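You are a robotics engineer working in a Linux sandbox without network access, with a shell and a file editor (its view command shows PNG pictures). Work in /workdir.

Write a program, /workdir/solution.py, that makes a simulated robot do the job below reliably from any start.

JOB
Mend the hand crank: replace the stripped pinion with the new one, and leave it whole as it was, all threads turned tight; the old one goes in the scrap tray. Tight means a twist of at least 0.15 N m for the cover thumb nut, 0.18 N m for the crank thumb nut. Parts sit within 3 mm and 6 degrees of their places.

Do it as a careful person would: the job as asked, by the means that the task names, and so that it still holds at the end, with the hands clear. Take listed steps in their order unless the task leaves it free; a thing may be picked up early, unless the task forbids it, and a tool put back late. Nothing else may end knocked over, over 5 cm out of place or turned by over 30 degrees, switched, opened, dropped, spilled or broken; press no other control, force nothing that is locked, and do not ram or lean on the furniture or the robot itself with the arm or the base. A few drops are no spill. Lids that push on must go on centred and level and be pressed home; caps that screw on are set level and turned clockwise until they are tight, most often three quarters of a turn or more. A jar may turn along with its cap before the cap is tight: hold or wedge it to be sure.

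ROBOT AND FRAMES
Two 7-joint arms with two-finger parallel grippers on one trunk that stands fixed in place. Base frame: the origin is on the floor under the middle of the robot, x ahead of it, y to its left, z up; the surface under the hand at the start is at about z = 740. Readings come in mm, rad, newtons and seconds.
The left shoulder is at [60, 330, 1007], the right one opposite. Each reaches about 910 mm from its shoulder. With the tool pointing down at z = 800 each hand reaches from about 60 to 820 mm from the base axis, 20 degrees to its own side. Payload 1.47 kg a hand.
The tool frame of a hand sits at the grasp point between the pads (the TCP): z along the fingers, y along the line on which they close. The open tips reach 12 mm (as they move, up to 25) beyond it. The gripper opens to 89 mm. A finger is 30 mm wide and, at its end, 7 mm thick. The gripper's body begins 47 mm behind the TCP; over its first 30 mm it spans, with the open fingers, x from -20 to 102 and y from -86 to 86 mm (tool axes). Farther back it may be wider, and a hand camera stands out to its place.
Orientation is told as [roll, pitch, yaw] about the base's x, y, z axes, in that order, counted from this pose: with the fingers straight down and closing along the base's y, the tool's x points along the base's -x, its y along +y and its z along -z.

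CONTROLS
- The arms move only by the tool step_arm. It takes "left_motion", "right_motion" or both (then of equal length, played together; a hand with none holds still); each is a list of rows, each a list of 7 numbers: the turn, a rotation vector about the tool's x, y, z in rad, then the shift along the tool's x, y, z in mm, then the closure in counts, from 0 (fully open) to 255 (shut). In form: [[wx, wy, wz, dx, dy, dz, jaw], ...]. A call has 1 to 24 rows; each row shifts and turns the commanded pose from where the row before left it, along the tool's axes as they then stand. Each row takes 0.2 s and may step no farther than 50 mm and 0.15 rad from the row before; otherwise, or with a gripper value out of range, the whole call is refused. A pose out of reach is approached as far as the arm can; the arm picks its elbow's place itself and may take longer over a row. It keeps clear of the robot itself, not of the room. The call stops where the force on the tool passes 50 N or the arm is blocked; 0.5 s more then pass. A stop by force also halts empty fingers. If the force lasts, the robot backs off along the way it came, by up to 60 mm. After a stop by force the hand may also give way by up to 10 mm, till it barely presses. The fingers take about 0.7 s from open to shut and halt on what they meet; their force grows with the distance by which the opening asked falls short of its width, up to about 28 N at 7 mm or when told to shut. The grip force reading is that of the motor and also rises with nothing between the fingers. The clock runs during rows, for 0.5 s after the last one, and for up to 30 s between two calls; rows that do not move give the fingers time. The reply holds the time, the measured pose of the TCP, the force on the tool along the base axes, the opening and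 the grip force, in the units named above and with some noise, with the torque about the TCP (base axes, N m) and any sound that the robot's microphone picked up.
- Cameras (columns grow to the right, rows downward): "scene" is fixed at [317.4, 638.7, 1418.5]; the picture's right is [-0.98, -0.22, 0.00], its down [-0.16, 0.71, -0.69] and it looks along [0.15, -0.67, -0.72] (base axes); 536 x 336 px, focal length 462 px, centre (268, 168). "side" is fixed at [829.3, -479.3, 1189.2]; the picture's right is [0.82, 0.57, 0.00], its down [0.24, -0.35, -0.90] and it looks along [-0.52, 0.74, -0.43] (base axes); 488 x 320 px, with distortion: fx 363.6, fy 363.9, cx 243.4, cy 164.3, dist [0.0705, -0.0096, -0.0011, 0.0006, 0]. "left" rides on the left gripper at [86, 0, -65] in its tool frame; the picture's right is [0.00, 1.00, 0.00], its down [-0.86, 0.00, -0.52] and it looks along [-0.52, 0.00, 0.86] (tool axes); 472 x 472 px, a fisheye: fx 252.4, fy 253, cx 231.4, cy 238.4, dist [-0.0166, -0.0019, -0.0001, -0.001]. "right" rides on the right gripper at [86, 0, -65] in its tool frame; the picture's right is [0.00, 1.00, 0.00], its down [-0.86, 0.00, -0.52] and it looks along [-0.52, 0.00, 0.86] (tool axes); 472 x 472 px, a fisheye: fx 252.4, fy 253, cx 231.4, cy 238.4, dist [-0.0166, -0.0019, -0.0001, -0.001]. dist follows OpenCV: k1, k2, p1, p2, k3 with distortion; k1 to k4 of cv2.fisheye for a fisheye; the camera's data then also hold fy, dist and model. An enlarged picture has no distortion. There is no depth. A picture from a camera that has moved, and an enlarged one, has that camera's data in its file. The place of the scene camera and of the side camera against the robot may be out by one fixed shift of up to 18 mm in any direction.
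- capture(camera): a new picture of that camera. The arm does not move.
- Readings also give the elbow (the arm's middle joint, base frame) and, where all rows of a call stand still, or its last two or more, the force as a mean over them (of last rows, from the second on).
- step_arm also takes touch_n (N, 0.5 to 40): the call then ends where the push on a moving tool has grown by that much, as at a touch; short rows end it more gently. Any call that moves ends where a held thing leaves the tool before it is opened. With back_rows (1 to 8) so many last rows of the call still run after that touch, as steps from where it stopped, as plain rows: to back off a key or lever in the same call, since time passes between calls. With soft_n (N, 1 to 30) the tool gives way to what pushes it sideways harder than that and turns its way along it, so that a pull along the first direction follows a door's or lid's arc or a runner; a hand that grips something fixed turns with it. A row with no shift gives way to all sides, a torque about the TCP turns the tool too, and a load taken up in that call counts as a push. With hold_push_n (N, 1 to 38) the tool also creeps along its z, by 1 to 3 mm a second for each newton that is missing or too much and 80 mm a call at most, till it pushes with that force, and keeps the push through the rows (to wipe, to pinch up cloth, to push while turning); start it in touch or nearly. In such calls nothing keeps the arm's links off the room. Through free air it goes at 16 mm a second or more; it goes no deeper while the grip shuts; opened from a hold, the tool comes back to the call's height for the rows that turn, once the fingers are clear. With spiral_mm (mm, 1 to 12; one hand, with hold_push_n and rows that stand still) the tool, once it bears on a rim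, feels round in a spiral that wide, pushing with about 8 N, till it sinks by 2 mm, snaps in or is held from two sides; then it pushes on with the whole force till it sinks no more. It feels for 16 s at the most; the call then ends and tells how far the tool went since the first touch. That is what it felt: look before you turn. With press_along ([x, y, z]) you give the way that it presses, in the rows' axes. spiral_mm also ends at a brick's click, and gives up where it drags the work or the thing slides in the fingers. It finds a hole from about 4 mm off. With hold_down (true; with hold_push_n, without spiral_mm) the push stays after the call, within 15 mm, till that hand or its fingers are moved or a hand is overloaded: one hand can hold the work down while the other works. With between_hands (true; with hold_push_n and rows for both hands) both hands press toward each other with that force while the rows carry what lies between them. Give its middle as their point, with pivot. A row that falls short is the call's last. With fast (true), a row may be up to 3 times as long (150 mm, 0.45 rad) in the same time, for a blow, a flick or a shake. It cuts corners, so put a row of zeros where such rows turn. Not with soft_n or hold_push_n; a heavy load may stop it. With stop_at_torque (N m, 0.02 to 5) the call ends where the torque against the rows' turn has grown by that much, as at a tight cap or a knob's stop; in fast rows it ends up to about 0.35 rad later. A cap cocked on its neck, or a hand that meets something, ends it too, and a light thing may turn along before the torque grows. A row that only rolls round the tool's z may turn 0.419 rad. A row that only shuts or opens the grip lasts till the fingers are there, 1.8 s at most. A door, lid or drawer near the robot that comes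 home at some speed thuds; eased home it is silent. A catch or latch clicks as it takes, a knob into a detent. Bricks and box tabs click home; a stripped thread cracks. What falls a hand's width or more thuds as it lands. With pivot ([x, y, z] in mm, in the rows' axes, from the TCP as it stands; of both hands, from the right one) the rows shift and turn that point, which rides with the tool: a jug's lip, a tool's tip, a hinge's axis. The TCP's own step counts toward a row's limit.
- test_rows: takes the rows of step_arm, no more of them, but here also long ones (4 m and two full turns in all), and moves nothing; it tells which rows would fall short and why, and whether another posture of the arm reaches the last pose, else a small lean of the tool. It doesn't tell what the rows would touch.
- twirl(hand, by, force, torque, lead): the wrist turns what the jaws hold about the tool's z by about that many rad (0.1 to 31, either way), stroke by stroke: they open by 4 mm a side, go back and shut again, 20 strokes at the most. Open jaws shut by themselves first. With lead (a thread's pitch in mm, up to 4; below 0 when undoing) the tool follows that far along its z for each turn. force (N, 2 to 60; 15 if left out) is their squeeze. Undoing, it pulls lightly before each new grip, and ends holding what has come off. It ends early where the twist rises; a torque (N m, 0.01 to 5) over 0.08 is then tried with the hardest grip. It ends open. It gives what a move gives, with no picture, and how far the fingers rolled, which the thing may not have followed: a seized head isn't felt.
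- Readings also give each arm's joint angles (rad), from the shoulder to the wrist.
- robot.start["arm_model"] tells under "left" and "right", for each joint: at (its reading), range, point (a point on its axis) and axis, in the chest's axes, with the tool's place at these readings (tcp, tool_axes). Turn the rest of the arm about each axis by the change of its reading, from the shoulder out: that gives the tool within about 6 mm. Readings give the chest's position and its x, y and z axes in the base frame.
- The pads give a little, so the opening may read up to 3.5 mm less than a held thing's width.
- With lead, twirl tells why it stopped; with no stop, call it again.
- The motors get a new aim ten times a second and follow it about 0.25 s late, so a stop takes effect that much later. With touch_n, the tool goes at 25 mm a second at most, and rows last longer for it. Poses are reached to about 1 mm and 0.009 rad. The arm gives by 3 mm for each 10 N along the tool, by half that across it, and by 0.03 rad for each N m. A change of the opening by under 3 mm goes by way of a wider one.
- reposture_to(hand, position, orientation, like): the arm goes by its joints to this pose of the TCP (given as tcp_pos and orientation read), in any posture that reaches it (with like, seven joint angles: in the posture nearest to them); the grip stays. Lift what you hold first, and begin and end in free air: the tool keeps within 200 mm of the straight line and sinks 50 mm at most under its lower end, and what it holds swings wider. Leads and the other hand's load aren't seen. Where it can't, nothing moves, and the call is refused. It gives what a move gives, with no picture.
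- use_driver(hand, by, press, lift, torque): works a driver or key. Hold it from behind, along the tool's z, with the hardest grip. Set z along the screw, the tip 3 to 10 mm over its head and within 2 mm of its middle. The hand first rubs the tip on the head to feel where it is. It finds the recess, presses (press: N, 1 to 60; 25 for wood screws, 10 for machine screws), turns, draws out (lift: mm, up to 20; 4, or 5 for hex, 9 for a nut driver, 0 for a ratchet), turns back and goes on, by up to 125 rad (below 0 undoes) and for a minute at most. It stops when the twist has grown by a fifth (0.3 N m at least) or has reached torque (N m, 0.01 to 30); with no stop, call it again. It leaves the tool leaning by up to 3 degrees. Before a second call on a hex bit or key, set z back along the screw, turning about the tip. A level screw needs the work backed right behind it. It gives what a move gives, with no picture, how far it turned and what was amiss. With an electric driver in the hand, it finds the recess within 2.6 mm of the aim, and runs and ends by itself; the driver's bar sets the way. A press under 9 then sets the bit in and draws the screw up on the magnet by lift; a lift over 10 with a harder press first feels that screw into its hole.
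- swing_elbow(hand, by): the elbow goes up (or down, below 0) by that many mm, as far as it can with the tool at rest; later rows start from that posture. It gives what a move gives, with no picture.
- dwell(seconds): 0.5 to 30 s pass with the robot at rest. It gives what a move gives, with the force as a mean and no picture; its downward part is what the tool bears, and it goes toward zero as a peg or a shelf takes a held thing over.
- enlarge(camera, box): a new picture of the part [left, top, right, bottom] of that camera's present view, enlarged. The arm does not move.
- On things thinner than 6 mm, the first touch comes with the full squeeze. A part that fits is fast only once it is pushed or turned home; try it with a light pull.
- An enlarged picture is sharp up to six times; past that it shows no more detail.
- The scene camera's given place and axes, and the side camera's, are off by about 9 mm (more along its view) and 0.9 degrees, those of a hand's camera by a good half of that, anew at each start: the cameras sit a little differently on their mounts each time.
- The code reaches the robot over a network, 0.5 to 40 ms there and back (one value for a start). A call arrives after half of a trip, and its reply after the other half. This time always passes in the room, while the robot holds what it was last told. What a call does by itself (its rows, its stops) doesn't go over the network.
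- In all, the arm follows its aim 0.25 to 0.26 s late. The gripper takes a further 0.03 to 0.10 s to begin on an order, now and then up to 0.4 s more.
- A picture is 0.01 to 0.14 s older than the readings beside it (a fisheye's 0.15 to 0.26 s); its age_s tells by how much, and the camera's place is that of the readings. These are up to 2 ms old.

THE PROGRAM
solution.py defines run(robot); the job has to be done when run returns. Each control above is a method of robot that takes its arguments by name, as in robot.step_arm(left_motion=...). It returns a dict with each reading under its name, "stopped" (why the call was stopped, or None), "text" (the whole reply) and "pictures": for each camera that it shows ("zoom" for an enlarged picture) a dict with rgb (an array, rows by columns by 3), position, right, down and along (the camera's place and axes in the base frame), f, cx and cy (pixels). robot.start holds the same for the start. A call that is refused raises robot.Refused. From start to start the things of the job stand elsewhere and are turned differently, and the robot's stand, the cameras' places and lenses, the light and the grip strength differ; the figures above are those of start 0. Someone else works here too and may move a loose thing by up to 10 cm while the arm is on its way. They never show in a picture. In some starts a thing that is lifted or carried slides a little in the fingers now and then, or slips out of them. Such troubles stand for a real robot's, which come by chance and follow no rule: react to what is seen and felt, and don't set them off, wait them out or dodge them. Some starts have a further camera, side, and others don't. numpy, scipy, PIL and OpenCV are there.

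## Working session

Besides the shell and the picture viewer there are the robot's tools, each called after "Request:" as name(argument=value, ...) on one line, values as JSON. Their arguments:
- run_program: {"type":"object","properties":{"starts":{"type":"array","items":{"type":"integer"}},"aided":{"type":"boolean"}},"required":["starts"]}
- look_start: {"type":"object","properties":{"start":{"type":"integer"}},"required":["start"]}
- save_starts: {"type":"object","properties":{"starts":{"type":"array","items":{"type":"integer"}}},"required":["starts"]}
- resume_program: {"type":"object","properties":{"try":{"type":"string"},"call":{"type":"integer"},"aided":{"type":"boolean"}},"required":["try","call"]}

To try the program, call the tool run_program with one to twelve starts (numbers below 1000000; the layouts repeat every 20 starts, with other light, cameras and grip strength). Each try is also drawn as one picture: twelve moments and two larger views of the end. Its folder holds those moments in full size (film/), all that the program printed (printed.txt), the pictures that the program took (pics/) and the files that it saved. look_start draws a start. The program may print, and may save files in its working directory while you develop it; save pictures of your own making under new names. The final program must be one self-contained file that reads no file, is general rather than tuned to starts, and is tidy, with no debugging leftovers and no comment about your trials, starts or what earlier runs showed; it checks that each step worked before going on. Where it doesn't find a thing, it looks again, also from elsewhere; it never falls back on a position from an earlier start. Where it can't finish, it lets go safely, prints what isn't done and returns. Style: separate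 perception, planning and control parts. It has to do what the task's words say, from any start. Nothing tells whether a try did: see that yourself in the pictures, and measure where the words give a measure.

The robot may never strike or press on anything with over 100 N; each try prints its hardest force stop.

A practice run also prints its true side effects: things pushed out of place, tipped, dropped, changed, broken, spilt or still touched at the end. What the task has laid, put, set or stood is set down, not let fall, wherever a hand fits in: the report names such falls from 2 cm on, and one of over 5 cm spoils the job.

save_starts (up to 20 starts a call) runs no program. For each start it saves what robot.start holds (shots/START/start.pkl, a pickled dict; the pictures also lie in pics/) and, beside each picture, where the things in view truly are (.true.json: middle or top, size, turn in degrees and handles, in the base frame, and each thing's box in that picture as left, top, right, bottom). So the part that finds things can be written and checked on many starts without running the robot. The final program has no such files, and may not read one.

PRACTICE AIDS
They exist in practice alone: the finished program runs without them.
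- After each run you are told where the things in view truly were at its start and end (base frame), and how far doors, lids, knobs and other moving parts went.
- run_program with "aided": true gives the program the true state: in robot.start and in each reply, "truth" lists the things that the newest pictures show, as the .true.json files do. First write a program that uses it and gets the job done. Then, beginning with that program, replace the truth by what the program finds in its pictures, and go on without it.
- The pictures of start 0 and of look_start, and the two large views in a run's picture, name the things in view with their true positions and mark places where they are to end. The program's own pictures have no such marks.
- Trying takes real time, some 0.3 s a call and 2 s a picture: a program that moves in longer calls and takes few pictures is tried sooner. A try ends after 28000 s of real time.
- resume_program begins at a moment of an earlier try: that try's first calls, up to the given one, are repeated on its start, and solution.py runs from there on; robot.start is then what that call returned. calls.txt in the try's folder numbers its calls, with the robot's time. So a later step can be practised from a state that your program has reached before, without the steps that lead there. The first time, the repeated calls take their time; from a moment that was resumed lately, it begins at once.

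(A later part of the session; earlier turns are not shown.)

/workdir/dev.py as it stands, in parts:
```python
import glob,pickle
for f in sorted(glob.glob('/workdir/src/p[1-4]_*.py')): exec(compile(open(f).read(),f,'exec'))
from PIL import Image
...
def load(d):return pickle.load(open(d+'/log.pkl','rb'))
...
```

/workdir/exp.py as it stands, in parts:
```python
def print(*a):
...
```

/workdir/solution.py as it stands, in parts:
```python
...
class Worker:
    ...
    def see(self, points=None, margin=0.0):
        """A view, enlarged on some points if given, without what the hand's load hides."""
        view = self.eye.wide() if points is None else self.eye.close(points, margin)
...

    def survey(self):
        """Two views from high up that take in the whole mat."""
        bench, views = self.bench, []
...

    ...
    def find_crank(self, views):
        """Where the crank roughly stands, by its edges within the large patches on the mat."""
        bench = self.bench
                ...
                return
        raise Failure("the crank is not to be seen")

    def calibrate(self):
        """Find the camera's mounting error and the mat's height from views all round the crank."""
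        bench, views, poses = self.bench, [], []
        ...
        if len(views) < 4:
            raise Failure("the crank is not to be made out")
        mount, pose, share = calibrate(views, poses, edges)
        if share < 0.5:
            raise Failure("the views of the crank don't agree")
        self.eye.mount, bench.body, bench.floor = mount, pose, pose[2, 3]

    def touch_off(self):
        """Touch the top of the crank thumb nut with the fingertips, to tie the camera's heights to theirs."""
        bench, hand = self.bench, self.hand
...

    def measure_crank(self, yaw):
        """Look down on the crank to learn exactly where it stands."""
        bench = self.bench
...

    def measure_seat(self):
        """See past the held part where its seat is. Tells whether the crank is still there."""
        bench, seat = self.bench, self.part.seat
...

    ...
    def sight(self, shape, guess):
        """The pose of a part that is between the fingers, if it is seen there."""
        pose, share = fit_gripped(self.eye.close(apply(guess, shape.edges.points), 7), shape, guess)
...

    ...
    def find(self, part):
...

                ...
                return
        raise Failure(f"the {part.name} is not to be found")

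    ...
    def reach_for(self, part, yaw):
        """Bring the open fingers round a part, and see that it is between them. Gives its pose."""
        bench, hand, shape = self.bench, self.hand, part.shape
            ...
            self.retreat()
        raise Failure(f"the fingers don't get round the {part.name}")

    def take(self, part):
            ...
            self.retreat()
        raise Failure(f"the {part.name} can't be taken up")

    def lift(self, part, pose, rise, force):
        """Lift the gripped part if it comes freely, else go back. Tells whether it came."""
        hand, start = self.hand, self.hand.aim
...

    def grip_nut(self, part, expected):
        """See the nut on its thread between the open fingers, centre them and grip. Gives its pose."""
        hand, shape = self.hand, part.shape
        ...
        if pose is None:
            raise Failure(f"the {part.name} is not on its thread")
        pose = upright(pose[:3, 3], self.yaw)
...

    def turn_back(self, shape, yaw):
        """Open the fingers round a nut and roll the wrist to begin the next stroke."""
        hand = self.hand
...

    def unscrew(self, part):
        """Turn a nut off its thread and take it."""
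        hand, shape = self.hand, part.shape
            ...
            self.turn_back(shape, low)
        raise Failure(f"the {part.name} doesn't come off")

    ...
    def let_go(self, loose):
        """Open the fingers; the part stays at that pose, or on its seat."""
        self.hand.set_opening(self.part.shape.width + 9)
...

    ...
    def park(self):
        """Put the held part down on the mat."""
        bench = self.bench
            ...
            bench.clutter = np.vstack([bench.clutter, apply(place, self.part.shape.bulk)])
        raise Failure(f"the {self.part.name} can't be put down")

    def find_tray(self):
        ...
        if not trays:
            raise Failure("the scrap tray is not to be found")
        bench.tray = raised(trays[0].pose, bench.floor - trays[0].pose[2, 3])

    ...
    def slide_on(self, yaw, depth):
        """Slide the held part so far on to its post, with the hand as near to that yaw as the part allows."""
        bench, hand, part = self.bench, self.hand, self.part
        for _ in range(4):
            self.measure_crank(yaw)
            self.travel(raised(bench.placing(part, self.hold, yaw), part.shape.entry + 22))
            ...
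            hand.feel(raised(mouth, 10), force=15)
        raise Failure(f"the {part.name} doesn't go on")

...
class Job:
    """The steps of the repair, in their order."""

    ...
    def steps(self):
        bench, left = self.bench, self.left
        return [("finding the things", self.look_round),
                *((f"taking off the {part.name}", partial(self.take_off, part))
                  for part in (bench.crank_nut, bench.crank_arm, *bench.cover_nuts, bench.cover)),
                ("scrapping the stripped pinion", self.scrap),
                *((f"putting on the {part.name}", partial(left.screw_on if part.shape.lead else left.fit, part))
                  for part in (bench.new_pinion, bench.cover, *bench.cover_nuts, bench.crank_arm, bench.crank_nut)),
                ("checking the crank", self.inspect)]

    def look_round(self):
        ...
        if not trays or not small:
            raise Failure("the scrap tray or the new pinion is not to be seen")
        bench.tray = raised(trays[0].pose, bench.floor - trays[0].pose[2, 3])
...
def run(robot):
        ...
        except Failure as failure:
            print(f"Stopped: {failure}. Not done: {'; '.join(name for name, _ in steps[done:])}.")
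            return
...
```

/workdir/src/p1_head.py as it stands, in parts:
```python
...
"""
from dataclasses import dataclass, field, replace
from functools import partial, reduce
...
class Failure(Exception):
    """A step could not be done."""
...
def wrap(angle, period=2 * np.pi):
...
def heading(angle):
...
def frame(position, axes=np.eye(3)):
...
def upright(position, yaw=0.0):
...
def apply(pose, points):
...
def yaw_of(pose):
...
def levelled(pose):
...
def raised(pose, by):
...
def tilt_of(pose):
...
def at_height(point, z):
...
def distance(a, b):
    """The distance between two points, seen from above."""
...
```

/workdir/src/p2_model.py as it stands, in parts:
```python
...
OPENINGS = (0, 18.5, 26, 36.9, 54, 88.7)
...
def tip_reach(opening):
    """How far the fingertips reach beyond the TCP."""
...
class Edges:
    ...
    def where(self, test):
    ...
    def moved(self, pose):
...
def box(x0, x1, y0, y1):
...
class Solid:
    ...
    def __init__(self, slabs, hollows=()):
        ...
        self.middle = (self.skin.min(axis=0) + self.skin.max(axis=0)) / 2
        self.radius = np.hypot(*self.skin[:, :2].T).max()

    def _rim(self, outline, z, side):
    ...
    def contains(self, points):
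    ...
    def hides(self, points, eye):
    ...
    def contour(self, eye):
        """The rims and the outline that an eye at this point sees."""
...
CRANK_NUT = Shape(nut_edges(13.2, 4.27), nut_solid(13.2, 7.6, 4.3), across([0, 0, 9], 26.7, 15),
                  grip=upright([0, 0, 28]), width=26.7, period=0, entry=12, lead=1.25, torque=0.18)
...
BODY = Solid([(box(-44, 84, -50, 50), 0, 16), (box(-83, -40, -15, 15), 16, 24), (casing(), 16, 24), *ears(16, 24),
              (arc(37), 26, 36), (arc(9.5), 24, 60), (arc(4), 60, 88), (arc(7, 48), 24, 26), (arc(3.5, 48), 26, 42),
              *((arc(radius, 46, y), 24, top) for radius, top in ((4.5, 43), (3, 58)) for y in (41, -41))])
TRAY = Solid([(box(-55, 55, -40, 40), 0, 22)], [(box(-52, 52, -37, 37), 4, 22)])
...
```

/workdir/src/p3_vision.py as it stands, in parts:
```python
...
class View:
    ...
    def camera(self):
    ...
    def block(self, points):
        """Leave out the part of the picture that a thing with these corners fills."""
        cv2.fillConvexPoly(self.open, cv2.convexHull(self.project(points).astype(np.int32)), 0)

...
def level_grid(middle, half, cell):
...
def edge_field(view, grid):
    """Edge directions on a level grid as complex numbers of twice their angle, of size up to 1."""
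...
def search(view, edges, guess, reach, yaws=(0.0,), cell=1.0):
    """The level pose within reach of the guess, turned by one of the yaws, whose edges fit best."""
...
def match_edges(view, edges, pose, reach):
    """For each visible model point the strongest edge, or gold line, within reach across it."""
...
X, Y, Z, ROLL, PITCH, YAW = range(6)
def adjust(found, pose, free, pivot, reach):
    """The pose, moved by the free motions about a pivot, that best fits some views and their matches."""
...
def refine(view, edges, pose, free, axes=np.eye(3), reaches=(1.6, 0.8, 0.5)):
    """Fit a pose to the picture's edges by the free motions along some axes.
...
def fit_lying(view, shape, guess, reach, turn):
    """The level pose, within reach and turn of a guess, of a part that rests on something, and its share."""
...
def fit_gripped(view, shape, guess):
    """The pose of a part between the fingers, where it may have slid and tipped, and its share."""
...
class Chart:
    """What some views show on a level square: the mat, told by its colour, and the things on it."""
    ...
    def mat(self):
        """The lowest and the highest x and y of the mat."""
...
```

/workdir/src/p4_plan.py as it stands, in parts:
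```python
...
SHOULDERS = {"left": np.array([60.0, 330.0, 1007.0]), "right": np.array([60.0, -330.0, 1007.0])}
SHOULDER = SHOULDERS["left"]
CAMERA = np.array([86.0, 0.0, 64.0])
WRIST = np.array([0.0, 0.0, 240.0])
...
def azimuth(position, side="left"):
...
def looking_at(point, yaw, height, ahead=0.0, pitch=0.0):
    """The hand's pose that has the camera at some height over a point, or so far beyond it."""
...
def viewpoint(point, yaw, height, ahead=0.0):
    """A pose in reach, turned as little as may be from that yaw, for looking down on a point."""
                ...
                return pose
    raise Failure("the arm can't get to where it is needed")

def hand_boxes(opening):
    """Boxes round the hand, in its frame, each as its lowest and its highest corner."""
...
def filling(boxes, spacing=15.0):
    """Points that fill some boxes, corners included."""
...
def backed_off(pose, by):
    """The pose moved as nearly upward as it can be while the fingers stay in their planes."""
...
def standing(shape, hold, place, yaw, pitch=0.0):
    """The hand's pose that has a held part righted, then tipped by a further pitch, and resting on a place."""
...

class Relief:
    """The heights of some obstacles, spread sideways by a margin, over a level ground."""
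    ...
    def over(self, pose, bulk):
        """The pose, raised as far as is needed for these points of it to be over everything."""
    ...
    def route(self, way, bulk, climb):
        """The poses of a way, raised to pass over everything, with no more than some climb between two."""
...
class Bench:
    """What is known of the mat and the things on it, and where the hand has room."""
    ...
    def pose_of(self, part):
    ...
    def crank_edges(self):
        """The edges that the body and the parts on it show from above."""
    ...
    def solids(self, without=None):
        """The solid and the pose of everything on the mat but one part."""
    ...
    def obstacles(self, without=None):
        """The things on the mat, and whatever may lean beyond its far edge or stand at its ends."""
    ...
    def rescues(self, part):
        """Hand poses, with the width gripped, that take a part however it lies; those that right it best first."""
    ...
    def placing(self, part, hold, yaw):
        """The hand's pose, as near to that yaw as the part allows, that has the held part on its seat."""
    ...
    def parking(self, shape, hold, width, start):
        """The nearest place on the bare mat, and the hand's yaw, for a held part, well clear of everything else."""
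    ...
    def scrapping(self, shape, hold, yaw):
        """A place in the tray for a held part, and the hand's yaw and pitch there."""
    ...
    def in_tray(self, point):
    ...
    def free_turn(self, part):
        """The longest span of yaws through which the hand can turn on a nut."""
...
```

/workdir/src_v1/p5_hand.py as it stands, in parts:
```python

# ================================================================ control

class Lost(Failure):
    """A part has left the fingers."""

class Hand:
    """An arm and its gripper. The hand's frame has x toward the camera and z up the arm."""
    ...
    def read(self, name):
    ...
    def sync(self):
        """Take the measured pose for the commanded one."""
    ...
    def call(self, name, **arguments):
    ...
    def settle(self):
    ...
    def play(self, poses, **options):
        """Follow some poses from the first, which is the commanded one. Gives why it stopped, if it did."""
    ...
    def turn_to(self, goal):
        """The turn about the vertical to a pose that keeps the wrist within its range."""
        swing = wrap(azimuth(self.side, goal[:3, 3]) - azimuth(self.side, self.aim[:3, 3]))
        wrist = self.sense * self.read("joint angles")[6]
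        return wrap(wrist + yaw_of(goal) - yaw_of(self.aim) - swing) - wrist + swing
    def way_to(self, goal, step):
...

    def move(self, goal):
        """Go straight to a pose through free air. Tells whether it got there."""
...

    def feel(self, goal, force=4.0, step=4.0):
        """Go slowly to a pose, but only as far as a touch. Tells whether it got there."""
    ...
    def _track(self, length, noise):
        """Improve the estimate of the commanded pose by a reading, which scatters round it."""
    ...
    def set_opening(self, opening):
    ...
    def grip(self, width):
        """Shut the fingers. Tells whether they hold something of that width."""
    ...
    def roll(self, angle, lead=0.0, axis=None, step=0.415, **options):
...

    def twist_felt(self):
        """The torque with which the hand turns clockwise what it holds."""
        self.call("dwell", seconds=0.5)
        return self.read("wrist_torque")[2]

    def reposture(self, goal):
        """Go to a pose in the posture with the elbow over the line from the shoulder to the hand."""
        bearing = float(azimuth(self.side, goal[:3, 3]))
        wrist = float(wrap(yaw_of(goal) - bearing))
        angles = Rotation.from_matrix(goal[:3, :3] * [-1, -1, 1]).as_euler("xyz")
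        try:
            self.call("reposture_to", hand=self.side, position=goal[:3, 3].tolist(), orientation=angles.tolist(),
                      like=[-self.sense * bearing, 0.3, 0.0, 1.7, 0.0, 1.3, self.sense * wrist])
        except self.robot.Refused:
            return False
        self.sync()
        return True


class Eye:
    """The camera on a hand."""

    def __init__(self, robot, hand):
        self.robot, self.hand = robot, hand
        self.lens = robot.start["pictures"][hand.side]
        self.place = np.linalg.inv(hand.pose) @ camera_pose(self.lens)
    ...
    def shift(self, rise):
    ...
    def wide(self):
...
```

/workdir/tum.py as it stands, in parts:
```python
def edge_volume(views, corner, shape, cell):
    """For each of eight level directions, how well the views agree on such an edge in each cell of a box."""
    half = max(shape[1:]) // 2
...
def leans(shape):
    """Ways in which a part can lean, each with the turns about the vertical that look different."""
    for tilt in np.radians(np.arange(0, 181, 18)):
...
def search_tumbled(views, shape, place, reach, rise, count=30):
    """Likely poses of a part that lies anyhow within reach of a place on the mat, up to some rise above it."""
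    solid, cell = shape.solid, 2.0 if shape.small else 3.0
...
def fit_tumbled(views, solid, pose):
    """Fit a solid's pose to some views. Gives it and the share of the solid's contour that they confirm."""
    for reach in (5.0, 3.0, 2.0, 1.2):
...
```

```bash
cd /workdir; python3 - <<'EOF'
p='/workdir/src/p5_hand.py';s=open(p).read()
s=s.replace('''

# ================================================================ control''','''

# ================================================================ control''')
s=s.replace('"""A part has left the fingers."""','"""A part is not where it should be."""')
s=s.replace("swing = wrap(azimuth(self.side, goal[:3, 3]) - azimuth(self.side, self.aim[:3, 3]))","swing = wrap(azimuth(apply(goal, WRIST), self.side) - azimuth(apply(self.aim, WRIST), self.side))")
a=s.index("    def move(self, goal):");b=s.index("    def feel(")
s=s[:a]+'''    def follow(self, way):
        """Go along some poses through free air. Tells whether it got to the last."""
        if self.play([self.aim, *way[1:]]):
            self.sync()
            return False
        return self._track(np.linalg.norm(way[-1][:3, 3] - way[0][:3, 3]), 1.5)

    def move(self, goal):
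        return np.allclose(goal, self.aim, atol=[0.02, 0.02, 0.02, 2]) or self.follow(self.way_to(goal, 40.0))

'''+s[b:]
a=s.index("    def twist_felt(self):");b=s.index("class Eye")
s=s[:a]+'''    def reposture(self, goal):
        """Go to a pose in the posture with the elbow over the line from the shoulder to the hand."""
        bearing = float(azimuth(goal[:3, 3], self.side))
        wrist = float(wrap(yaw_of(goal) - bearing))
        angles = Rotation.from_matrix(goal[:3, :3] * [-1, -1, 1]).as_euler("xyz")
        with suppress(self.robot.Refused):
            self.call("reposture_to", hand=self.side, position=goal[:3, 3].tolist(), orientation=angles.tolist(),
                      like=[-self.sense * bearing, 0.3, 0.0, 1.7, 0.0, 1.3, self.sense * wrist])
        self.sync()

    def raise_elbow(self):
        with suppress(self.robot.Refused):
            self.call("swing_elbow", hand=self.side, by=200)
        self.sync()


'''+s[b:]
s=s.replace('''    def __init__(self, robot, hand):
        self.robot, self.hand = robot, hand
        self.lens = robot.start["pictures"][hand.side]''','''    def __init__(self, hand):
        self.robot, self.hand = hand.robot, hand
        self.lens = hand.robot.start["pictures"][hand.side]''')
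open(p,'w').write(s.lstrip('\n').join(['\n\n','']))
p='/workdir/src/p1_head.py';s=open(p).read()
s=s.replace("from dataclasses","from contextlib import suppress\nfrom dataclasses")
open(p,'w').write(s)
p='/workdir/src/p2_model.py';s=open(p).read()
s=s.replace("        self.radius = np.hypot(*self.skin[:, :2].T).max()\n","        self.radius, self.top = np.hypot(*self.skin[:, :2].T).max(), self.skin[:, 2].max()\n        self.extent = np.linalg.norm(self.skin - self.middle, axis=1).max()\n")
open(p,'w').write(s)
p='/workdir/src/p3_vision.py';s=open(p).read()
s=s.replace('''        """Leave out the part of the picture that a thing with these corners fills."""
''','''        """Leave out the part of the picture that a thing with these corners fills, and a rim round it."""
        points = np.vstack([points + 2 * heading(angle) for angle in np.arange(4) * np.pi / 2])
''')
open(p,'w').write(s)
EOF
cat > src/p3b_tumbled.py <<'EOF'


def edge_volume(views, corner, levels, width, cell):
    """For each of eight level directions, how well the views agree on such an edge in each cell of a box."""
    half = width // 2
    grids = (level_grid(corner + np.array([half, half, level]) * cell, half, cell) for level in range(levels))
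    volume = np.array([np.mean([edge_field(view, grid) for view in views], axis=0) for grid in grids])
    return np.array([100 * -(volume * np.exp(-2j * k * np.pi / 8)).real for k in range(8)], np.int16)


def leans(shape):
    """Ways in which a part can lean, each with the turns about the vertical that look different."""
    for tilt in np.radians(np.arange(0, 181, 18)):
        around = int(20 * np.sin(tilt)) + 1
        for spin in [0.0] if shape.small else np.arange(around) * 2 * np.pi / around:
            count = around if shape.small else 48
            yield Rotation.from_euler("zy", [spin, tilt]).as_matrix(), np.arange(count) * 2 * np.pi / count


def search_tumbled(views, shape, place, reach, rise, count):
    """Likely poses of a part that lies anyhow within reach of a place on the mat, up to some rise above it."""
    solid, cell = shape.solid, 2.0 if shape.small else 3.0
    margin = int(solid.extent / cell) + 2
    span, levels = int(reach / cell), int(rise / cell) + 2
    corner = place - np.array([span + margin, span + margin, 1]) * cell
    volume = edge_volume(views, corner, levels + 2 * margin, 2 * (span + margin) + 1, cell)
    found = []
    for axes, yaws in leans(shape):
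        lean = frame(-axes @ solid.middle, axes)
        lean = raised(lean, -apply(lean, solid.skin)[:, 2].min())
        edges = solid.contour(apply(np.linalg.inv(lean), [0, 0, 300])).moved(lean)
        edges = edges.where(lambda *_: np.abs(edges.tangents[:, 2]) < 0.8)
        thin = slice(None, None, len(edges.points) // 70 + 1)
        for yaw in yaws:
            turned = edges.moved(upright([0, 0, 0], yaw))
            cells = np.round(turned.points[thin] / cell).astype(int) + [margin, margin, 0]
            directions = np.round(np.arctan2(*turned.tangents[thin, 1::-1].T) * 8 / np.pi).astype(int) % 8
            score = np.zeros((levels, 2 * span + 1, 2 * span + 1), np.int16)
            for k, (x, y, z) in zip(directions, np.maximum(cells, 0)):
                score += volume[k, z:z + levels, y:y + 2 * span + 1, x:x + 2 * span + 1]
            z, y, x = np.unravel_index(score.argmax(), score.shape)
            position = corner + np.array([x + margin, y + margin, z]) * cell
            found.append((score[z, y, x] / len(cells), upright(position, yaw) @ lean))
    return [pose for _, pose in sorted(found, key=itemgetter(0), reverse=True)[:count]]


def fit_tumbled(views, solid, pose):
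    """Fit a solid's pose to some views. Gives it and the share of the solid's contour that they confirm."""
    for reach in (5.0, 3.0, 2.0, 1.2):
        found = [(view, match_edges(view, solid.contour(apply(np.linalg.inv(pose), view.camera[:3, 3])), pose, reach))
                 for view in views]
        found = [(view, matches) for view, matches in found if matches]
        if len(found) < 2:
            return pose, 0.0
        pose = adjust(found, pose, range(6), frame(apply(pose, solid.middle)), reach)
    return pose, float(np.mean([matches.share(view, pose, 0.7) for view, matches in found]))


def find_tumbled(views, shape, place, reach, rise, others):
    """The pose of a part that lies anyhow, on the mat or on other solids, and how far the views bear it out."""
    def merit(pose, share):
        skin = apply(pose, shape.solid.skin)
        sunk = max(place[2] - skin[:, 2].min() - 2, 0)
        inside = sum(solid.contains(apply(np.linalg.inv(at), skin)).mean() for solid, at in others)
        return pose, share - 0.05 * sunk - 2 * inside

    guesses = search_tumbled(views, shape, place, reach, rise, 16)
    return max((merit(*fit_tumbled(views, shape.solid, guess)) for guess in guesses), key=itemgetter(1))
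EOF
cat > src/p6_work.py <<'EOF'


class Mover:
    """Takes the hand and its load about over the bench."""
    HOME = upright(SHOULDER + [450, -140, 0])

    def __init__(self, hand, bench):
        self.hand, self.bench = hand, bench
        self.part = self.hold = None

    @property
    def yaw(self):
        return yaw_of(self.hand.aim)

    def pass_over(self, goal):
        """Go over everything to a pose, or to as little above it as is safe. Tells whether it got there."""
        hand, relief = self.hand, Relief(self.bench.obstacles(), self.bench.floor + 12)
        bulk = filling(hand_boxes(hand.opening))
        if self.part:
            bulk = np.vstack([bulk, apply(self.hold, self.part.shape.solid.skin)])
        goal = relief.over(goal, bulk)
        way = relief.route(hand.way_to(goal, 25.0), bulk, 25.0)
        return hand.move(way[0]) and hand.follow(way) and hand.move(goal)

    def travel(self, goal):
        if not self.pass_over(goal) and not self.pass_over(goal):
            self.straighten()
            if not self.pass_over(goal):
                raise Failure("the arm can't get to where it is needed")

    def rise(self, height):
        """Go straight up till the hand is at least so high over the mat."""
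        self.hand.move(raised(self.hand.aim, max(self.bench.floor + height - self.hand.aim[2, 3], 0)))

    def retreat(self, by=24.0):
        self.hand.feel(backed_off(self.hand.aim, by), force=10, step=8.0)

    def straighten(self):
        """Bring the arm back to its plain posture, high over the mat."""
        self.rise(150)
        self.hand.move(self.HOME)
        self.hand.raise_elbow()
        self.hand.reposture(self.HOME)

    def keep_posture(self):
        if abs(self.hand.read("joint angles")[2]) > 0.7:
            self.straighten()


class Scout(Mover):
    """Goes and looks, and keeps what is known of the bench up to date."""

    def __init__(self, hand, bench):
        super().__init__(hand, bench)
        self.eye = Eye(hand)

    def see(self, points=None, margin=0.0):
        """A view, enlarged on some points if given, without what the hand's load hides."""
        view = self.eye.wide() if points is None else self.eye.close(points, margin)
        if self.part:
            view.block(apply(view.hand @ self.hold, self.part.shape.solid.skin))
        return view

    def survey(self):
        """Two views from high up that take in the whole mat."""
        bench, views = self.bench, []
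        middle = (bench.low + bench.high) / 2
        for aside in sorted((-170, 170), key=lambda y: abs(middle[1] + y - self.hand.aim[1, 3])):
            self.travel(viewpoint(at_height(middle + [50, aside], bench.floor), 0.0, 320))
            views.append(self.see())
        return views

    def chart(self, views, height=6.0):
        bench = self.bench
        return Chart(views, at_height((bench.low + bench.high) / 2, bench.floor + height), 480, bench.colour)

    def find_crank(self, views):
        """Where the crank roughly stands, by its edges within the large patches on the mat."""
        bench = self.bench
        for blob in self.chart(views).things(bench.low + 6, bench.high - 6)[:3]:
            if blob.area < 6000:
                break
            middle = at_height(blob.points.mean(axis=0), bench.floor)
            self.travel(viewpoint(middle, 0.0, 280))
            view = self.see(np.array([middle + [0, 0, 30]]), 115)
            pose, score = search(view, bench.crank_edges(), upright(middle), 60, np.radians(np.arange(0, 360, 4)), 2.0)
            if score > 0.3:
                bench.body = pose
                return
        raise Failure("the crank is not to be seen")

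    def calibrate(self):
        """Find the camera's mounting error and the mat's height from views all round the crank."""
        bench, views, poses = self.bench, [], []
        edges, middle = bench.crank_edges(), apply(bench.body, [18, 0, 50])
        for turn, pitch, ahead in ((1.5, 0, 0), (0.7, 0.3, 70), (0, -0.45, 0), (-0.7, 0, 90), (-1.5, 0, 0)):
            self.travel(looking_at(middle, azimuth(middle) + turn, 175 - 55 * pitch, ahead, pitch))
            view = self.see(apply(bench.body, edges.points), 12)
            pose = max((search(view, edges, raised(bench.body, dz), 18, np.radians([-4, -2, 0, 2, 4]))
                        for dz in (-8, 0, 8)), key=itemgetter(1))[0]
            pose = refine(view, edges, pose, (X, Y, Z, YAW), reaches=(2.0, 1.2))[0]
            pose, share = refine(view, edges, pose, range(6))
            if share > 0.45:
                views.append(view)
                poses.append(pose)
        if len(views) < 4:
            raise Failure("the crank is not to be made out")
        mount, pose, share = calibrate(views, poses, edges)
        if share < 0.5:
            raise Failure("the views of the crank don't agree")
        self.eye.mount, bench.body, bench.floor = mount, pose, pose[2, 3]

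    def touch_off(self):
        """Touch the top of the crank thumb nut with the fingertips, to tie the camera's heights to theirs."""
        bench, hand = self.bench, self.hand
        top = apply(bench.pose_of(bench.crank_nut), [0, 0, CRANK_NUT.solid.top + tip_reach(0)])
        touch = upright(top, bench.free_turn(bench.crank_nut)[0])
        hand.set_opening(0)
        self.travel(touch)
        if hand.feel(raised(touch, 6)) and not hand.feel(raised(touch, -5), 3.0, 0.7):
            rise = hand.pose[2, 3] - top[2]
            self.eye.shift(rise)
            bench.body, bench.floor = raised(bench.body, rise), bench.floor + rise
        self.retreat()

    def measure_crank(self, yaw):
        """Look down on the crank to learn exactly where it stands."""
        bench = self.bench
        for turn in (0, 0.8, -0.8):
            edges, middle = bench.crank_edges(), apply(bench.body, [22, 0, 16])
            self.travel(viewpoint(middle, yaw + turn, 190, 0 if self.part is bench.cover else 25))
            view = self.see(apply(bench.body, edges.points), 6)
            guess = search(view, edges, bench.body, 14, np.radians(np.arange(-9, 10, 1.5)))[0]
            pose, share = max((refine(view, edges, start, (X, Y, YAW)) for start in (bench.body, guess)),
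                              key=itemgetter(1))
            if share > 0.5:
                bench.body = pose
                return
            self.find_crank(self.survey())
        raise Failure("the crank is not to be made out")

    def measure_seat(self):
        """See past the held part where its seat is. Tells whether the crank is still there."""
        bench, seat = self.bench, self.part.seat
        edges = bench.crank_edges().where(lambda x, y, z: np.hypot(x - seat[0, 3], y) < 35 + 50 * (seat[0, 3] < 9))
        view = self.see(apply(bench.body, edges.points), 3)
        pose, share = refine(view, edges, bench.body, (X, Y), reaches=(1.2, 0.8, 0.5))
        if share > 0.4:
            bench.body = pose
        return share > 0.4

    def find_tray(self):
        """Look down on the scrap tray; search the mat for it if it is not where it was."""
        bench = self.bench
        middle = at_height(bench.tray[:3, 3], bench.floor + TRAY.top)
        self.travel(viewpoint(middle, azimuth(middle), 190))
        trays = Chart([self.see()], middle, 200, bench.colour).trays(bench.low, bench.high)
        trays = trays or self.chart(self.survey(), TRAY.top).trays(bench.low, bench.high)
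        if not trays:
            raise Failure("the scrap tray is not to be found")
        bench.tray = raised(trays[0].pose, -TRAY.top)

    def find(self, part, yaw):
        """Look from above at a loose part that stands about where it was, to learn exactly where."""
        shape = part.shape
        self.travel(viewpoint(part.loose[:3, 3], yaw, 140 + shape.solid.radius, 25))
        pose, share = fit_lying(self.see(apply(part.loose, shape.edges.points), 15), shape, part.loose, 12, 0.2)
        if share < 0.55:
            raise Lost(f"the {part.name} is not where it was")
        part.loose = pose

    def sight(self, shape, guess):
        """The pose of a part that is between the fingers, if it is seen there."""
        eye = apply(np.linalg.inv(guess) @ self.hand.pose, CAMERA)
        if eye[2] < 0.4 * np.linalg.norm(eye):
            return None
        pose, share = fit_gripped(self.eye.close(apply(guess, shape.edges.points), 7), shape, guess)
        return pose if share > 0.55 else None

    def check_hold(self):
        """See how the part now sits in the fingers. Tells whether it was seen."""
        self.hand.settle()
        pose = self.sight(self.part.shape, self.hand.pose @ self.hold)
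        if pose is not None:
            self.hold = np.linalg.inv(self.hand.pose) @ pose
        return pose is not None

    def hideouts(self, part):
        """Places where a lost part may be, each with how far round and how high up: on the mat, then on things."""
        bench, extent = self.bench, part.shape.solid.extent
        others = cKDTree(bench.things(without=part)[:, :2])
        strays = [(at_height(blob.points.mean(axis=0), bench.floor), 14 + 0.3 * extent, 3.0)
                  for blob in self.chart(self.survey()).things(bench.low + 6, bench.high - 6)
                  if blob.area > 120 and np.mean(others.query(blob.points[:, :2])[0] > 14) > 0.4]
        things = [(at_height(apply(pose, solid.middle), bench.floor), solid.extent + 0.7 * extent, solid.top)
                  for solid, pose in bench.solids(without=part) if solid is BODY or pose[2, 3] < bench.floor + 12]
        for places in (strays, things):
            yield from sorted(places, key=lambda place: distance(place[0], part.loose[:3, 3]) - place[1])[:4]

    def locate(self, part):
        """Search for a part, from several sides at each place, till it is seen how it lies."""
        best = None, 0.0
        for aside in (0.0, 0.6):
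            for place, reach, rise in self.hideouts(part):
                views, middle = [], place + [0, 0, 8 + rise / 2]
                for turn, ahead in ((0, 0), (1.2, 90), (0, 110), (-1.2, 90)):
                    self.travel(viewpoint(middle, azimuth(place) + turn + aside, 200, ahead))
                    views.append(self.see(np.array([middle]), reach + part.shape.solid.extent))
                found = find_tumbled(views, part.shape, place, reach, rise, self.bench.solids(without=part))
                best = max(best, found, key=itemgetter(1))
                if best[1] > 0.62:
                    break
            if best[1] > 0.5:
                part.loose = best[0]
                return
        raise Failure(f"the {part.name} is not to be found")


class Fitter(Scout):
    """Takes parts and puts them where they belong."""

    # ------------------------------------------------------------ taking

    def reach_for(self, part, yaw):
        """Bring the open fingers round a part, and see that it is between them. Gives its pose."""
        bench, hand, shape = self.bench, self.hand, part.shape
        for _ in range(4):
            grasp = bench.grasp(part, yaw)
            look = self.measure_crank if part.seated else partial(self.find, part)
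            look(yaw if grasp is None else yaw_of(grasp))
            grasp = bench.grasp(part, yaw)
            if grasp is None:
                raise (Failure if part.seated else Lost)(f"the hand can't get at the {part.name}")
            hand.set_opening(shape.width + 11)
            self.travel(grasp)
            if hand.feel(raised(grasp, 8), step=8.0) and hand.feel(grasp):
                expected = bench.pose_of(part) @ shape.stance
                pose = self.sight(shape, expected)
                if pose is not None and np.linalg.norm(pose[:3, 3] - expected[:3, 3]) < 4:
                    return pose
            self.retreat()
        raise Failure(f"the fingers don't get round the {part.name}")

    def lift(self, part, pose, rise, force):
        """Lift the gripped part if it comes freely, else go back. Tells whether it came."""
        hand, start = self.hand, self.hand.aim
        self.part, self.hold, part.held = part, np.linalg.inv(hand.pose) @ pose, True
        if hand.feel(raised(start, rise), force, force / 4):
            return True
        hand.feel(start, 20)
        self.part, self.hold, part.held = None, None, False
        return False

    def take(self, part, yaw):
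        """Take up a part that stands loose or lies free on its seat."""
        hand, shape = self.hand, part.shape
        for _ in range(4):
            pose = self.reach_for(part, yaw)
            if hand.grip(shape.width) and self.lift(part, pose, shape.entry + 3 if part.seated else 8, 12):
                return
            hand.set_opening(shape.width + 11)
            self.retreat()
        raise Failure(f"the {part.name} can't be taken up")

    def grip_nut(self, part, expected):
        """See the nut on its thread between the open fingers, centre them and grip. Gives its pose."""
        seen = self.sight(part.shape, expected)
        pose = upright((expected if seen is None else seen)[:3, 3], self.yaw)
        self.hand.feel(pose @ part.shape.grip)
        if not self.hand.grip(part.shape.width):
            part.loose = pose
            raise Lost(f"the {part.name} is not on its thread")
        return pose

    def turn_back(self, shape, yaw):
        """Open the fingers round a nut and roll the wrist to begin the next stroke."""
        hand = self.hand
        hand.set_opening(shape.width + 8)
        hand.roll(hand.turn_to(upright(hand.aim[:3, 3], yaw)))

    def unscrew(self, part):
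        """Turn a nut off its thread and take it."""
        hand, shape = self.hand, part.shape
        low, high = self.bench.free_turn(part)
        pose = self.reach_for(part, low)
        seat = (self.bench.body @ part.seat)[2, 3]
        for _ in range(int(90 / (high - low))):
            pose = self.grip_nut(part, pose)
            turn = hand.turn_to(upright(hand.aim[:3, 3], high))
            hand.roll(turn, shape.lead)
            pose = upright(pose[:3, 3] + [0, 0, turn * shape.lead / (2 * np.pi)], self.yaw)
            if pose[2, 3] > seat + 3 and self.lift(part, pose, 8, 4):
                return
            self.turn_back(shape, low)
        raise Failure(f"the {part.name} doesn't come off")

    # ------------------------------------------------------------ putting down

    def let_go(self, loose):
        """Open the fingers; the part stays at that pose, or on its seat."""
        self.hand.set_opening(self.hand.opening + 9)
        self.part.loose, self.part.held = loose, False
        self.part = self.hold = None

    def set_down(self, place, yaw, pitch=0.0):
        """Stand the held part on a place, and see it stand. Tells whether it met its footing there."""
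        hand, part, shape = self.hand, self.part, self.part.shape
        self.travel(standing(shape, self.hold, place, yaw, pitch))
        known = self.check_hold()
        goal = standing(shape, self.hold, place, yaw, pitch)
        missed = hand.feel(raised(goal, 6), step=8.0) and hand.feel(raised(goal, -3 if known else -12), 3.0, 1.2)
        if known and (missed or hand.pose[2, 3] > goal[2, 3] + 4):
            self.retreat()
            return False
        left = hand.pose @ self.hold
        self.let_go(left)
        pose = self.sight(shape, upright(at_height(left[:3, 3], place[2]), yaw_of(left)) @ shape.stance)
        self.retreat()
        if pose is None or tilt_of(pose) > 0.2:
            raise Lost(f"the {part.name} is not seen to stand")
        part.loose = upright(at_height(pose[:3, 3], place[2]), yaw_of(pose))
        return True

    def park(self):
        """Put the held part down on the mat."""
        bench, shape = self.bench, self.part.shape
        for _ in range(4):
            place, yaw = bench.parking(shape, self.hold, self.hand.opening, self.hand.aim)
            if self.set_down(place, yaw):
                return
            bench.clutter = np.vstack([bench.clutter, place + [0, 0, 20]])
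        raise Failure(f"the {self.part.name} can't be put down")

    def take_off(self, part):
        """Take a part off the crank, if it is still there, and put it aside."""
        if part.seated:
            self.unscrew(part) if part.shape.lead else self.take(part, yaw_of(self.bench.body))
            self.park()

    def scrap(self, part):
        """Put a part in the scrap tray."""
        bench = self.bench
        self.find_tray()
        for _ in range(5):
            if not part.held:
                self.take(part, self.yaw)
            self.set_down(*bench.scrapping(part.shape, self.hold, self.yaw))
            self.find_tray()
            if not part.held and bench.in_tray(part.loose[:3, 3]):
                return
        raise Failure(f"the {part.name} can't be put in the tray")

    # ------------------------------------------------------------ putting on

    def press_on(self, goal):
        """Push the held part down to a pose, giving way sideways to its post. Tells whether it got there."""
        hand = self.hand
        for _ in range(3):
            before = hand.pose[2, 3]
            hand.feel(raised(hand.aim, goal[2, 3] - 3 - hand.aim[2, 3]), 6.0, 1.0)
            if hand.pose[2, 3] < goal[2, 3] + 1.5:
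                return True
            if hand.pose[2, 3] > before - 0.3:
                break
            hand.sync()
            hand.feel(raised(hand.aim, 0.5))
        return False

    def slide_on(self, yaw, depth):
        """Slide the held part so far on to its post, with the hand as near to that yaw as the part allows.

        Tells whether it went on; it is not tried with a part that has slid in the fingers.
        """
        bench, hand, part = self.bench, self.hand, self.part
        for spread in (0.0, 1.2, 2.2):
            self.travel(raised(bench.placing(part, self.hold, yaw), part.shape.entry + 20))
            if not (self.check_hold() and holds_well(part.shape, self.hold)):
                return False
            if not self.measure_seat():
                self.measure_crank(yaw)
                self.travel(raised(bench.placing(part, self.hold, yaw), part.shape.entry + 20))
            mouth = raised(bench.placing(part, self.hold, yaw), part.shape.entry)
            for angle in np.arange(5 if spread else 1) * 0.8 * np.pi:
                start = frame(spread * heading(angle)) @ mouth
                steps = ((8, 8.0), (4, 2.0), (2, 2.0)) if angle == 0 else ((2, 2.0),)
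                if all(hand.feel(raised(start, rise), step=step) for rise, step in steps) \
                        and self.press_on(raised(start, -depth)):
                    return True
                hand.feel(raised(hand.aim, max(mouth[2, 3] + 3 - hand.aim[2, 3], 1)), force=15)
        return False

    def bring(self, part, yaw, depth):
        """Take a loose part and slide it on to its post; if that fails, put it down and take it anew."""
        for _ in range(4):
            self.measure_crank(yaw)
            self.take(part, yaw)
            if self.slide_on(yaw, depth):
                return
            self.park()
        raise Failure(f"the {part.name} doesn't go on")

    def fit(self, part):
        """Put a loose part on its seat, and see it sit."""
        self.bring(part, yaw_of(self.bench.body), part.shape.entry)
        left = self.hand.pose @ self.hold
        self.let_go(None)
        pose = self.sight(part.shape, left)
        self.retreat()
        if pose is not None and not sits(part, self.bench.body, pose):
            part.loose = pose
            raise Lost(f"the {part.name} doesn't sit")

    def run_down(self, part, pose, low, high):
        """Turn a nut down its thread till it meets its seat. Gives its pose there, or where it binds."""
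        shape, seat, stops = part.shape, self.bench.pose_of(part)[2, 3], 0
        for _ in range(int(90 / (high - low))):
            self.turn_back(shape, high)
            pose = self.grip_nut(part, pose)
            near = pose[2, 3] < seat + 1.5
            stopped = self.hand.roll(low - high, shape.lead, step=0.14 if near else 0.415, stop_at_torque=0.14)
            stops = stops + 1 if stopped else 0
            if stops > (0 if near else 2):
                break
        return pose

    def tighten(self, part, pose, low, high):
        """Turn a nut on in small steps till the wrist feels well over the torque asked. Tells whether it did."""
        hand, shape = self.hand, part.shape
        for _ in range(5):
            self.turn_back(shape, high)
            pose = self.grip_nut(part, pose)
            if not sits(part, self.bench.body, pose):
                return False
            felt = [0.0] * 6
            for _ in range(int(min(high - low, 3.0) / 0.1)):
                hand.roll(-0.1)
                felt.append(hand.read("wrist_torque")[2])
                if np.mean(felt[-2:]) > shape.torque + 0.06 or np.mean(felt[-6:]) > shape.torque + 0.02:
                    return True
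        return False

    def screw_on(self, part):
        """Set a loose nut on its thread and turn it tight; if it binds, take it off and begin again."""
        hand, shape = self.hand, part.shape
        for _ in range(3):
            low, high = self.bench.free_turn(part)
            self.bring(part, high, 3.5)
            pose = hand.pose @ self.hold
            with suppress(Lost):
                hand.roll(low - high, shape.lead, pose[:3, 3], stop_at_torque=0.15)
            self.let_go(None)
            pose = self.run_down(part, pose, low, high)
            tight = self.tighten(part, pose, low, high)
            hand.set_opening(shape.width + 8)
            self.retreat()
            if tight:
                return
            part.loose = pose
            self.unscrew(part)
            self.park()
        raise Failure(f"the {part.name} doesn't turn tight")

    # ------------------------------------------------------------ setting right

    def stand_back(self):
        """Draw the hand up and away from where a part was lost."""
        hand = self.hand
        if self.part:
            pose = hand.pose @ self.hold
            self.let_go(upright(at_height(pose[:3, 3], self.bench.floor), yaw_of(pose)))
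        self.retreat(40)
        self.rise(160)
        hand.set_opening(OPENINGS[-1])
        self.keep_posture()

    def rescue(self, part, tried):
        """Take a part however it lies, by a grasp unlike those tried, and put it down as upright as may be."""
        hand = self.hand
        for grasp, width, opening in self.bench.rescues(part):
            if any(np.allclose(grasp, other, atol=[0.25, 0.25, 0.25, 10]) for other in tried):
                continue
            tried.append(grasp)
            hand.set_opening(opening)
            if self.pass_over(backed_off(grasp, 40)):
                break
        else:
            raise Failure(f"the hand can't get at the {part.name}")
        if hand.feel(backed_off(grasp, 40), step=8.0) and hand.feel(backed_off(grasp, 8), step=8.0):
            hand.feel(grasp, 3.0, 1.5)
            if np.linalg.norm(hand.pose[:3, 3] - grasp[:3, 3]) < 4 and hand.grip(width):
                pose = frame(hand.pose[:3, 1] * (hand.pose[:3, 1] @ (hand.pose - grasp)[:3, 3])) @ part.loose
                if self.lift(part, pose, part.shape.entry + 3, 12):
                    self.park()
                    return
        hand.set_opening(opening)
        raise Lost(f"the {part.name} was not caught")

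    def recover(self, part):
        """Find a part that is not where it should be, and get it to stand on the mat where the hand can work."""
        bench, tried = self.bench, []
        for _ in range(10):
            with suppress(Lost):
                self.stand_back()
                self.locate(part)
                pose, upright_ = part.loose, tilt_of(part.loose) < 0.25
                if upright_ and pose[2, 3] < bench.floor + 3.5 and not bench.in_tray(pose[:3, 3]):
                    part.loose = upright(at_height(pose[:3, 3], bench.floor), yaw_of(pose))
                    if bench.grasp(part, self.yaw) is not None:
                        return
                if upright_ and part.shape.lead and distance(pose[:3, 3], (bench.body @ part.seat)[:3, 3]) < 3:
                    part.loose = levelled(pose)
                    self.unscrew(part)
                    return self.park()
                return self.rescue(part, tried)
        raise Failure(f"the {part.name} can't be set upright")

    def give_up(self):
        """Put down what the hand holds and take it clear of everything."""
        with suppress(Failure):
            if self.part:
                self.park()
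        if self.part:
            with suppress(Failure):
                self.hand.feel(raised(self.hand.aim, -200), step=8.0)
        self.hand.set_opening(self.hand.opening + 10)
        self.retreat()
        self.rise(200)


class Job:
    """The steps of the repair, in their order."""

    def __init__(self, robot):
        self.bench = Bench()
        self.fitter, self.idle_hand = Fitter(Hand(robot, "left"), self.bench), Hand(robot, "right")

    def steps(self):
        bench, fitter = self.bench, self.fitter
        off = bench.crank_nut, bench.crank_arm, *bench.cover_nuts, bench.cover
        return [("finding the things", self.look_round),
                *((f"taking off the {part.name}", partial(self.persist, fitter.take_off, part)) for part in off),
                ("scrapping the stripped pinion", partial(self.persist, fitter.scrap, bench.old_pinion)),
                *((f"putting on the {part.name}",
                   partial(self.persist, fitter.screw_on if part.shape.lead else fitter.fit, part))
                  for part in (bench.new_pinion, *off[::-1])),
                ("checking the crank", self.inspect)]

    def persist(self, action, part):
        """Do something with a part; whenever the part gets lost, recover it and begin again."""
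        for _ in range(7):
            self.fitter.keep_posture()
            with suppress(Lost):
                return action(part)
            self.fitter.recover(part)
        raise Failure(f"the {part.name} keeps getting away")

    def look_round(self):
        bench, scout, hand = self.bench, self.fitter, self.idle_hand
        rest = at_height(SHOULDERS["right"] + 330 * heading(-0.7), max(hand.pose[2, 3], 1060))
        hand.move(upright(rest, yaw_of(hand.pose) - 0.7 - azimuth(hand.pose[:3, 3], "right")))
        scout.hand.reposture(upright([470, 310, 1010]))
        views = []
        for _ in range(2):
            views += scout.survey()
            chart = scout.chart(views)
            bench.colour, (bench.low, bench.high) = chart.colour, chart.mat()
        scout.find_crank(views)
        scout.calibrate()
        scout.touch_off()
        for view in views:
            view.mount = scout.eye.mount
        chart = scout.chart(views)
        bench.low, bench.high = chart.mat()
        trays = scout.chart(views[-2:], TRAY.top).trays(bench.low, bench.high)
        crank = cKDTree(apply(bench.body, BODY.skin)[:, :2])
        small = [blob for blob in chart.things(bench.low + 6, bench.high - 6)
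                 if blob.area < 1500 and crank.query(blob.pose[:2, 3])[0] > 15]
        if not trays or not small:
            raise Failure("the scrap tray or the new pinion is not to be seen")
        bench.tray = raised(trays[0].pose, -TRAY.top)
        small.sort(key=lambda blob: abs(blob.size - 25).sum())
        bench.new_pinion.loose = upright(at_height(small[0].pose[:3, 3], bench.floor))
        bench.clutter = np.vstack([bench.clutter] + [blob.points[::3] + [0, 0, 16] for blob in small[1:]])

    def inspect(self):
        self.fitter.measure_crank(yaw_of(self.bench.body))
        self.fitter.rise(200)


def run(robot):
    job = Job(robot)
    steps = job.steps()
    for done, (name, step) in enumerate(steps):
        try:
            step()
        except (Failure, robot.Refused) as failure:
            job.fitter.give_up()
            print(f"Stopped: {failure}. Not done: {'; '.join(name for name, _ in steps[done:])}.")
            return
EOF
python3 - <<'EOF'
p='/workdir/src/p4_plan.py';s=open(p).read()
s=s.replace('''class Relief:''','''def holds_well(shape, hold):
    """Whether a held part sits in the fingers about as it was taken."""
    slide = apply(hold, shape.grip[:3, 3] * [not shape.small, 1, 1])
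    return abs(slide[0]) < 9 and abs(slide[2]) < 4.5 and tilt_of(hold) < 0.25


def sits(part, body, pose):
    """Whether a part at that pose is on its seat."""
    off = np.linalg.inv(body @ part.seat) @ pose
    return np.linalg.norm(off[:3, 3]) < 2.2 and (part.shape.small or abs(yaw_of(off)) < 0.08)


class Relief:''')
open(p,'w').write(s)
EOF
cat > hooks.py <<'EOF'

# ---- development hooks
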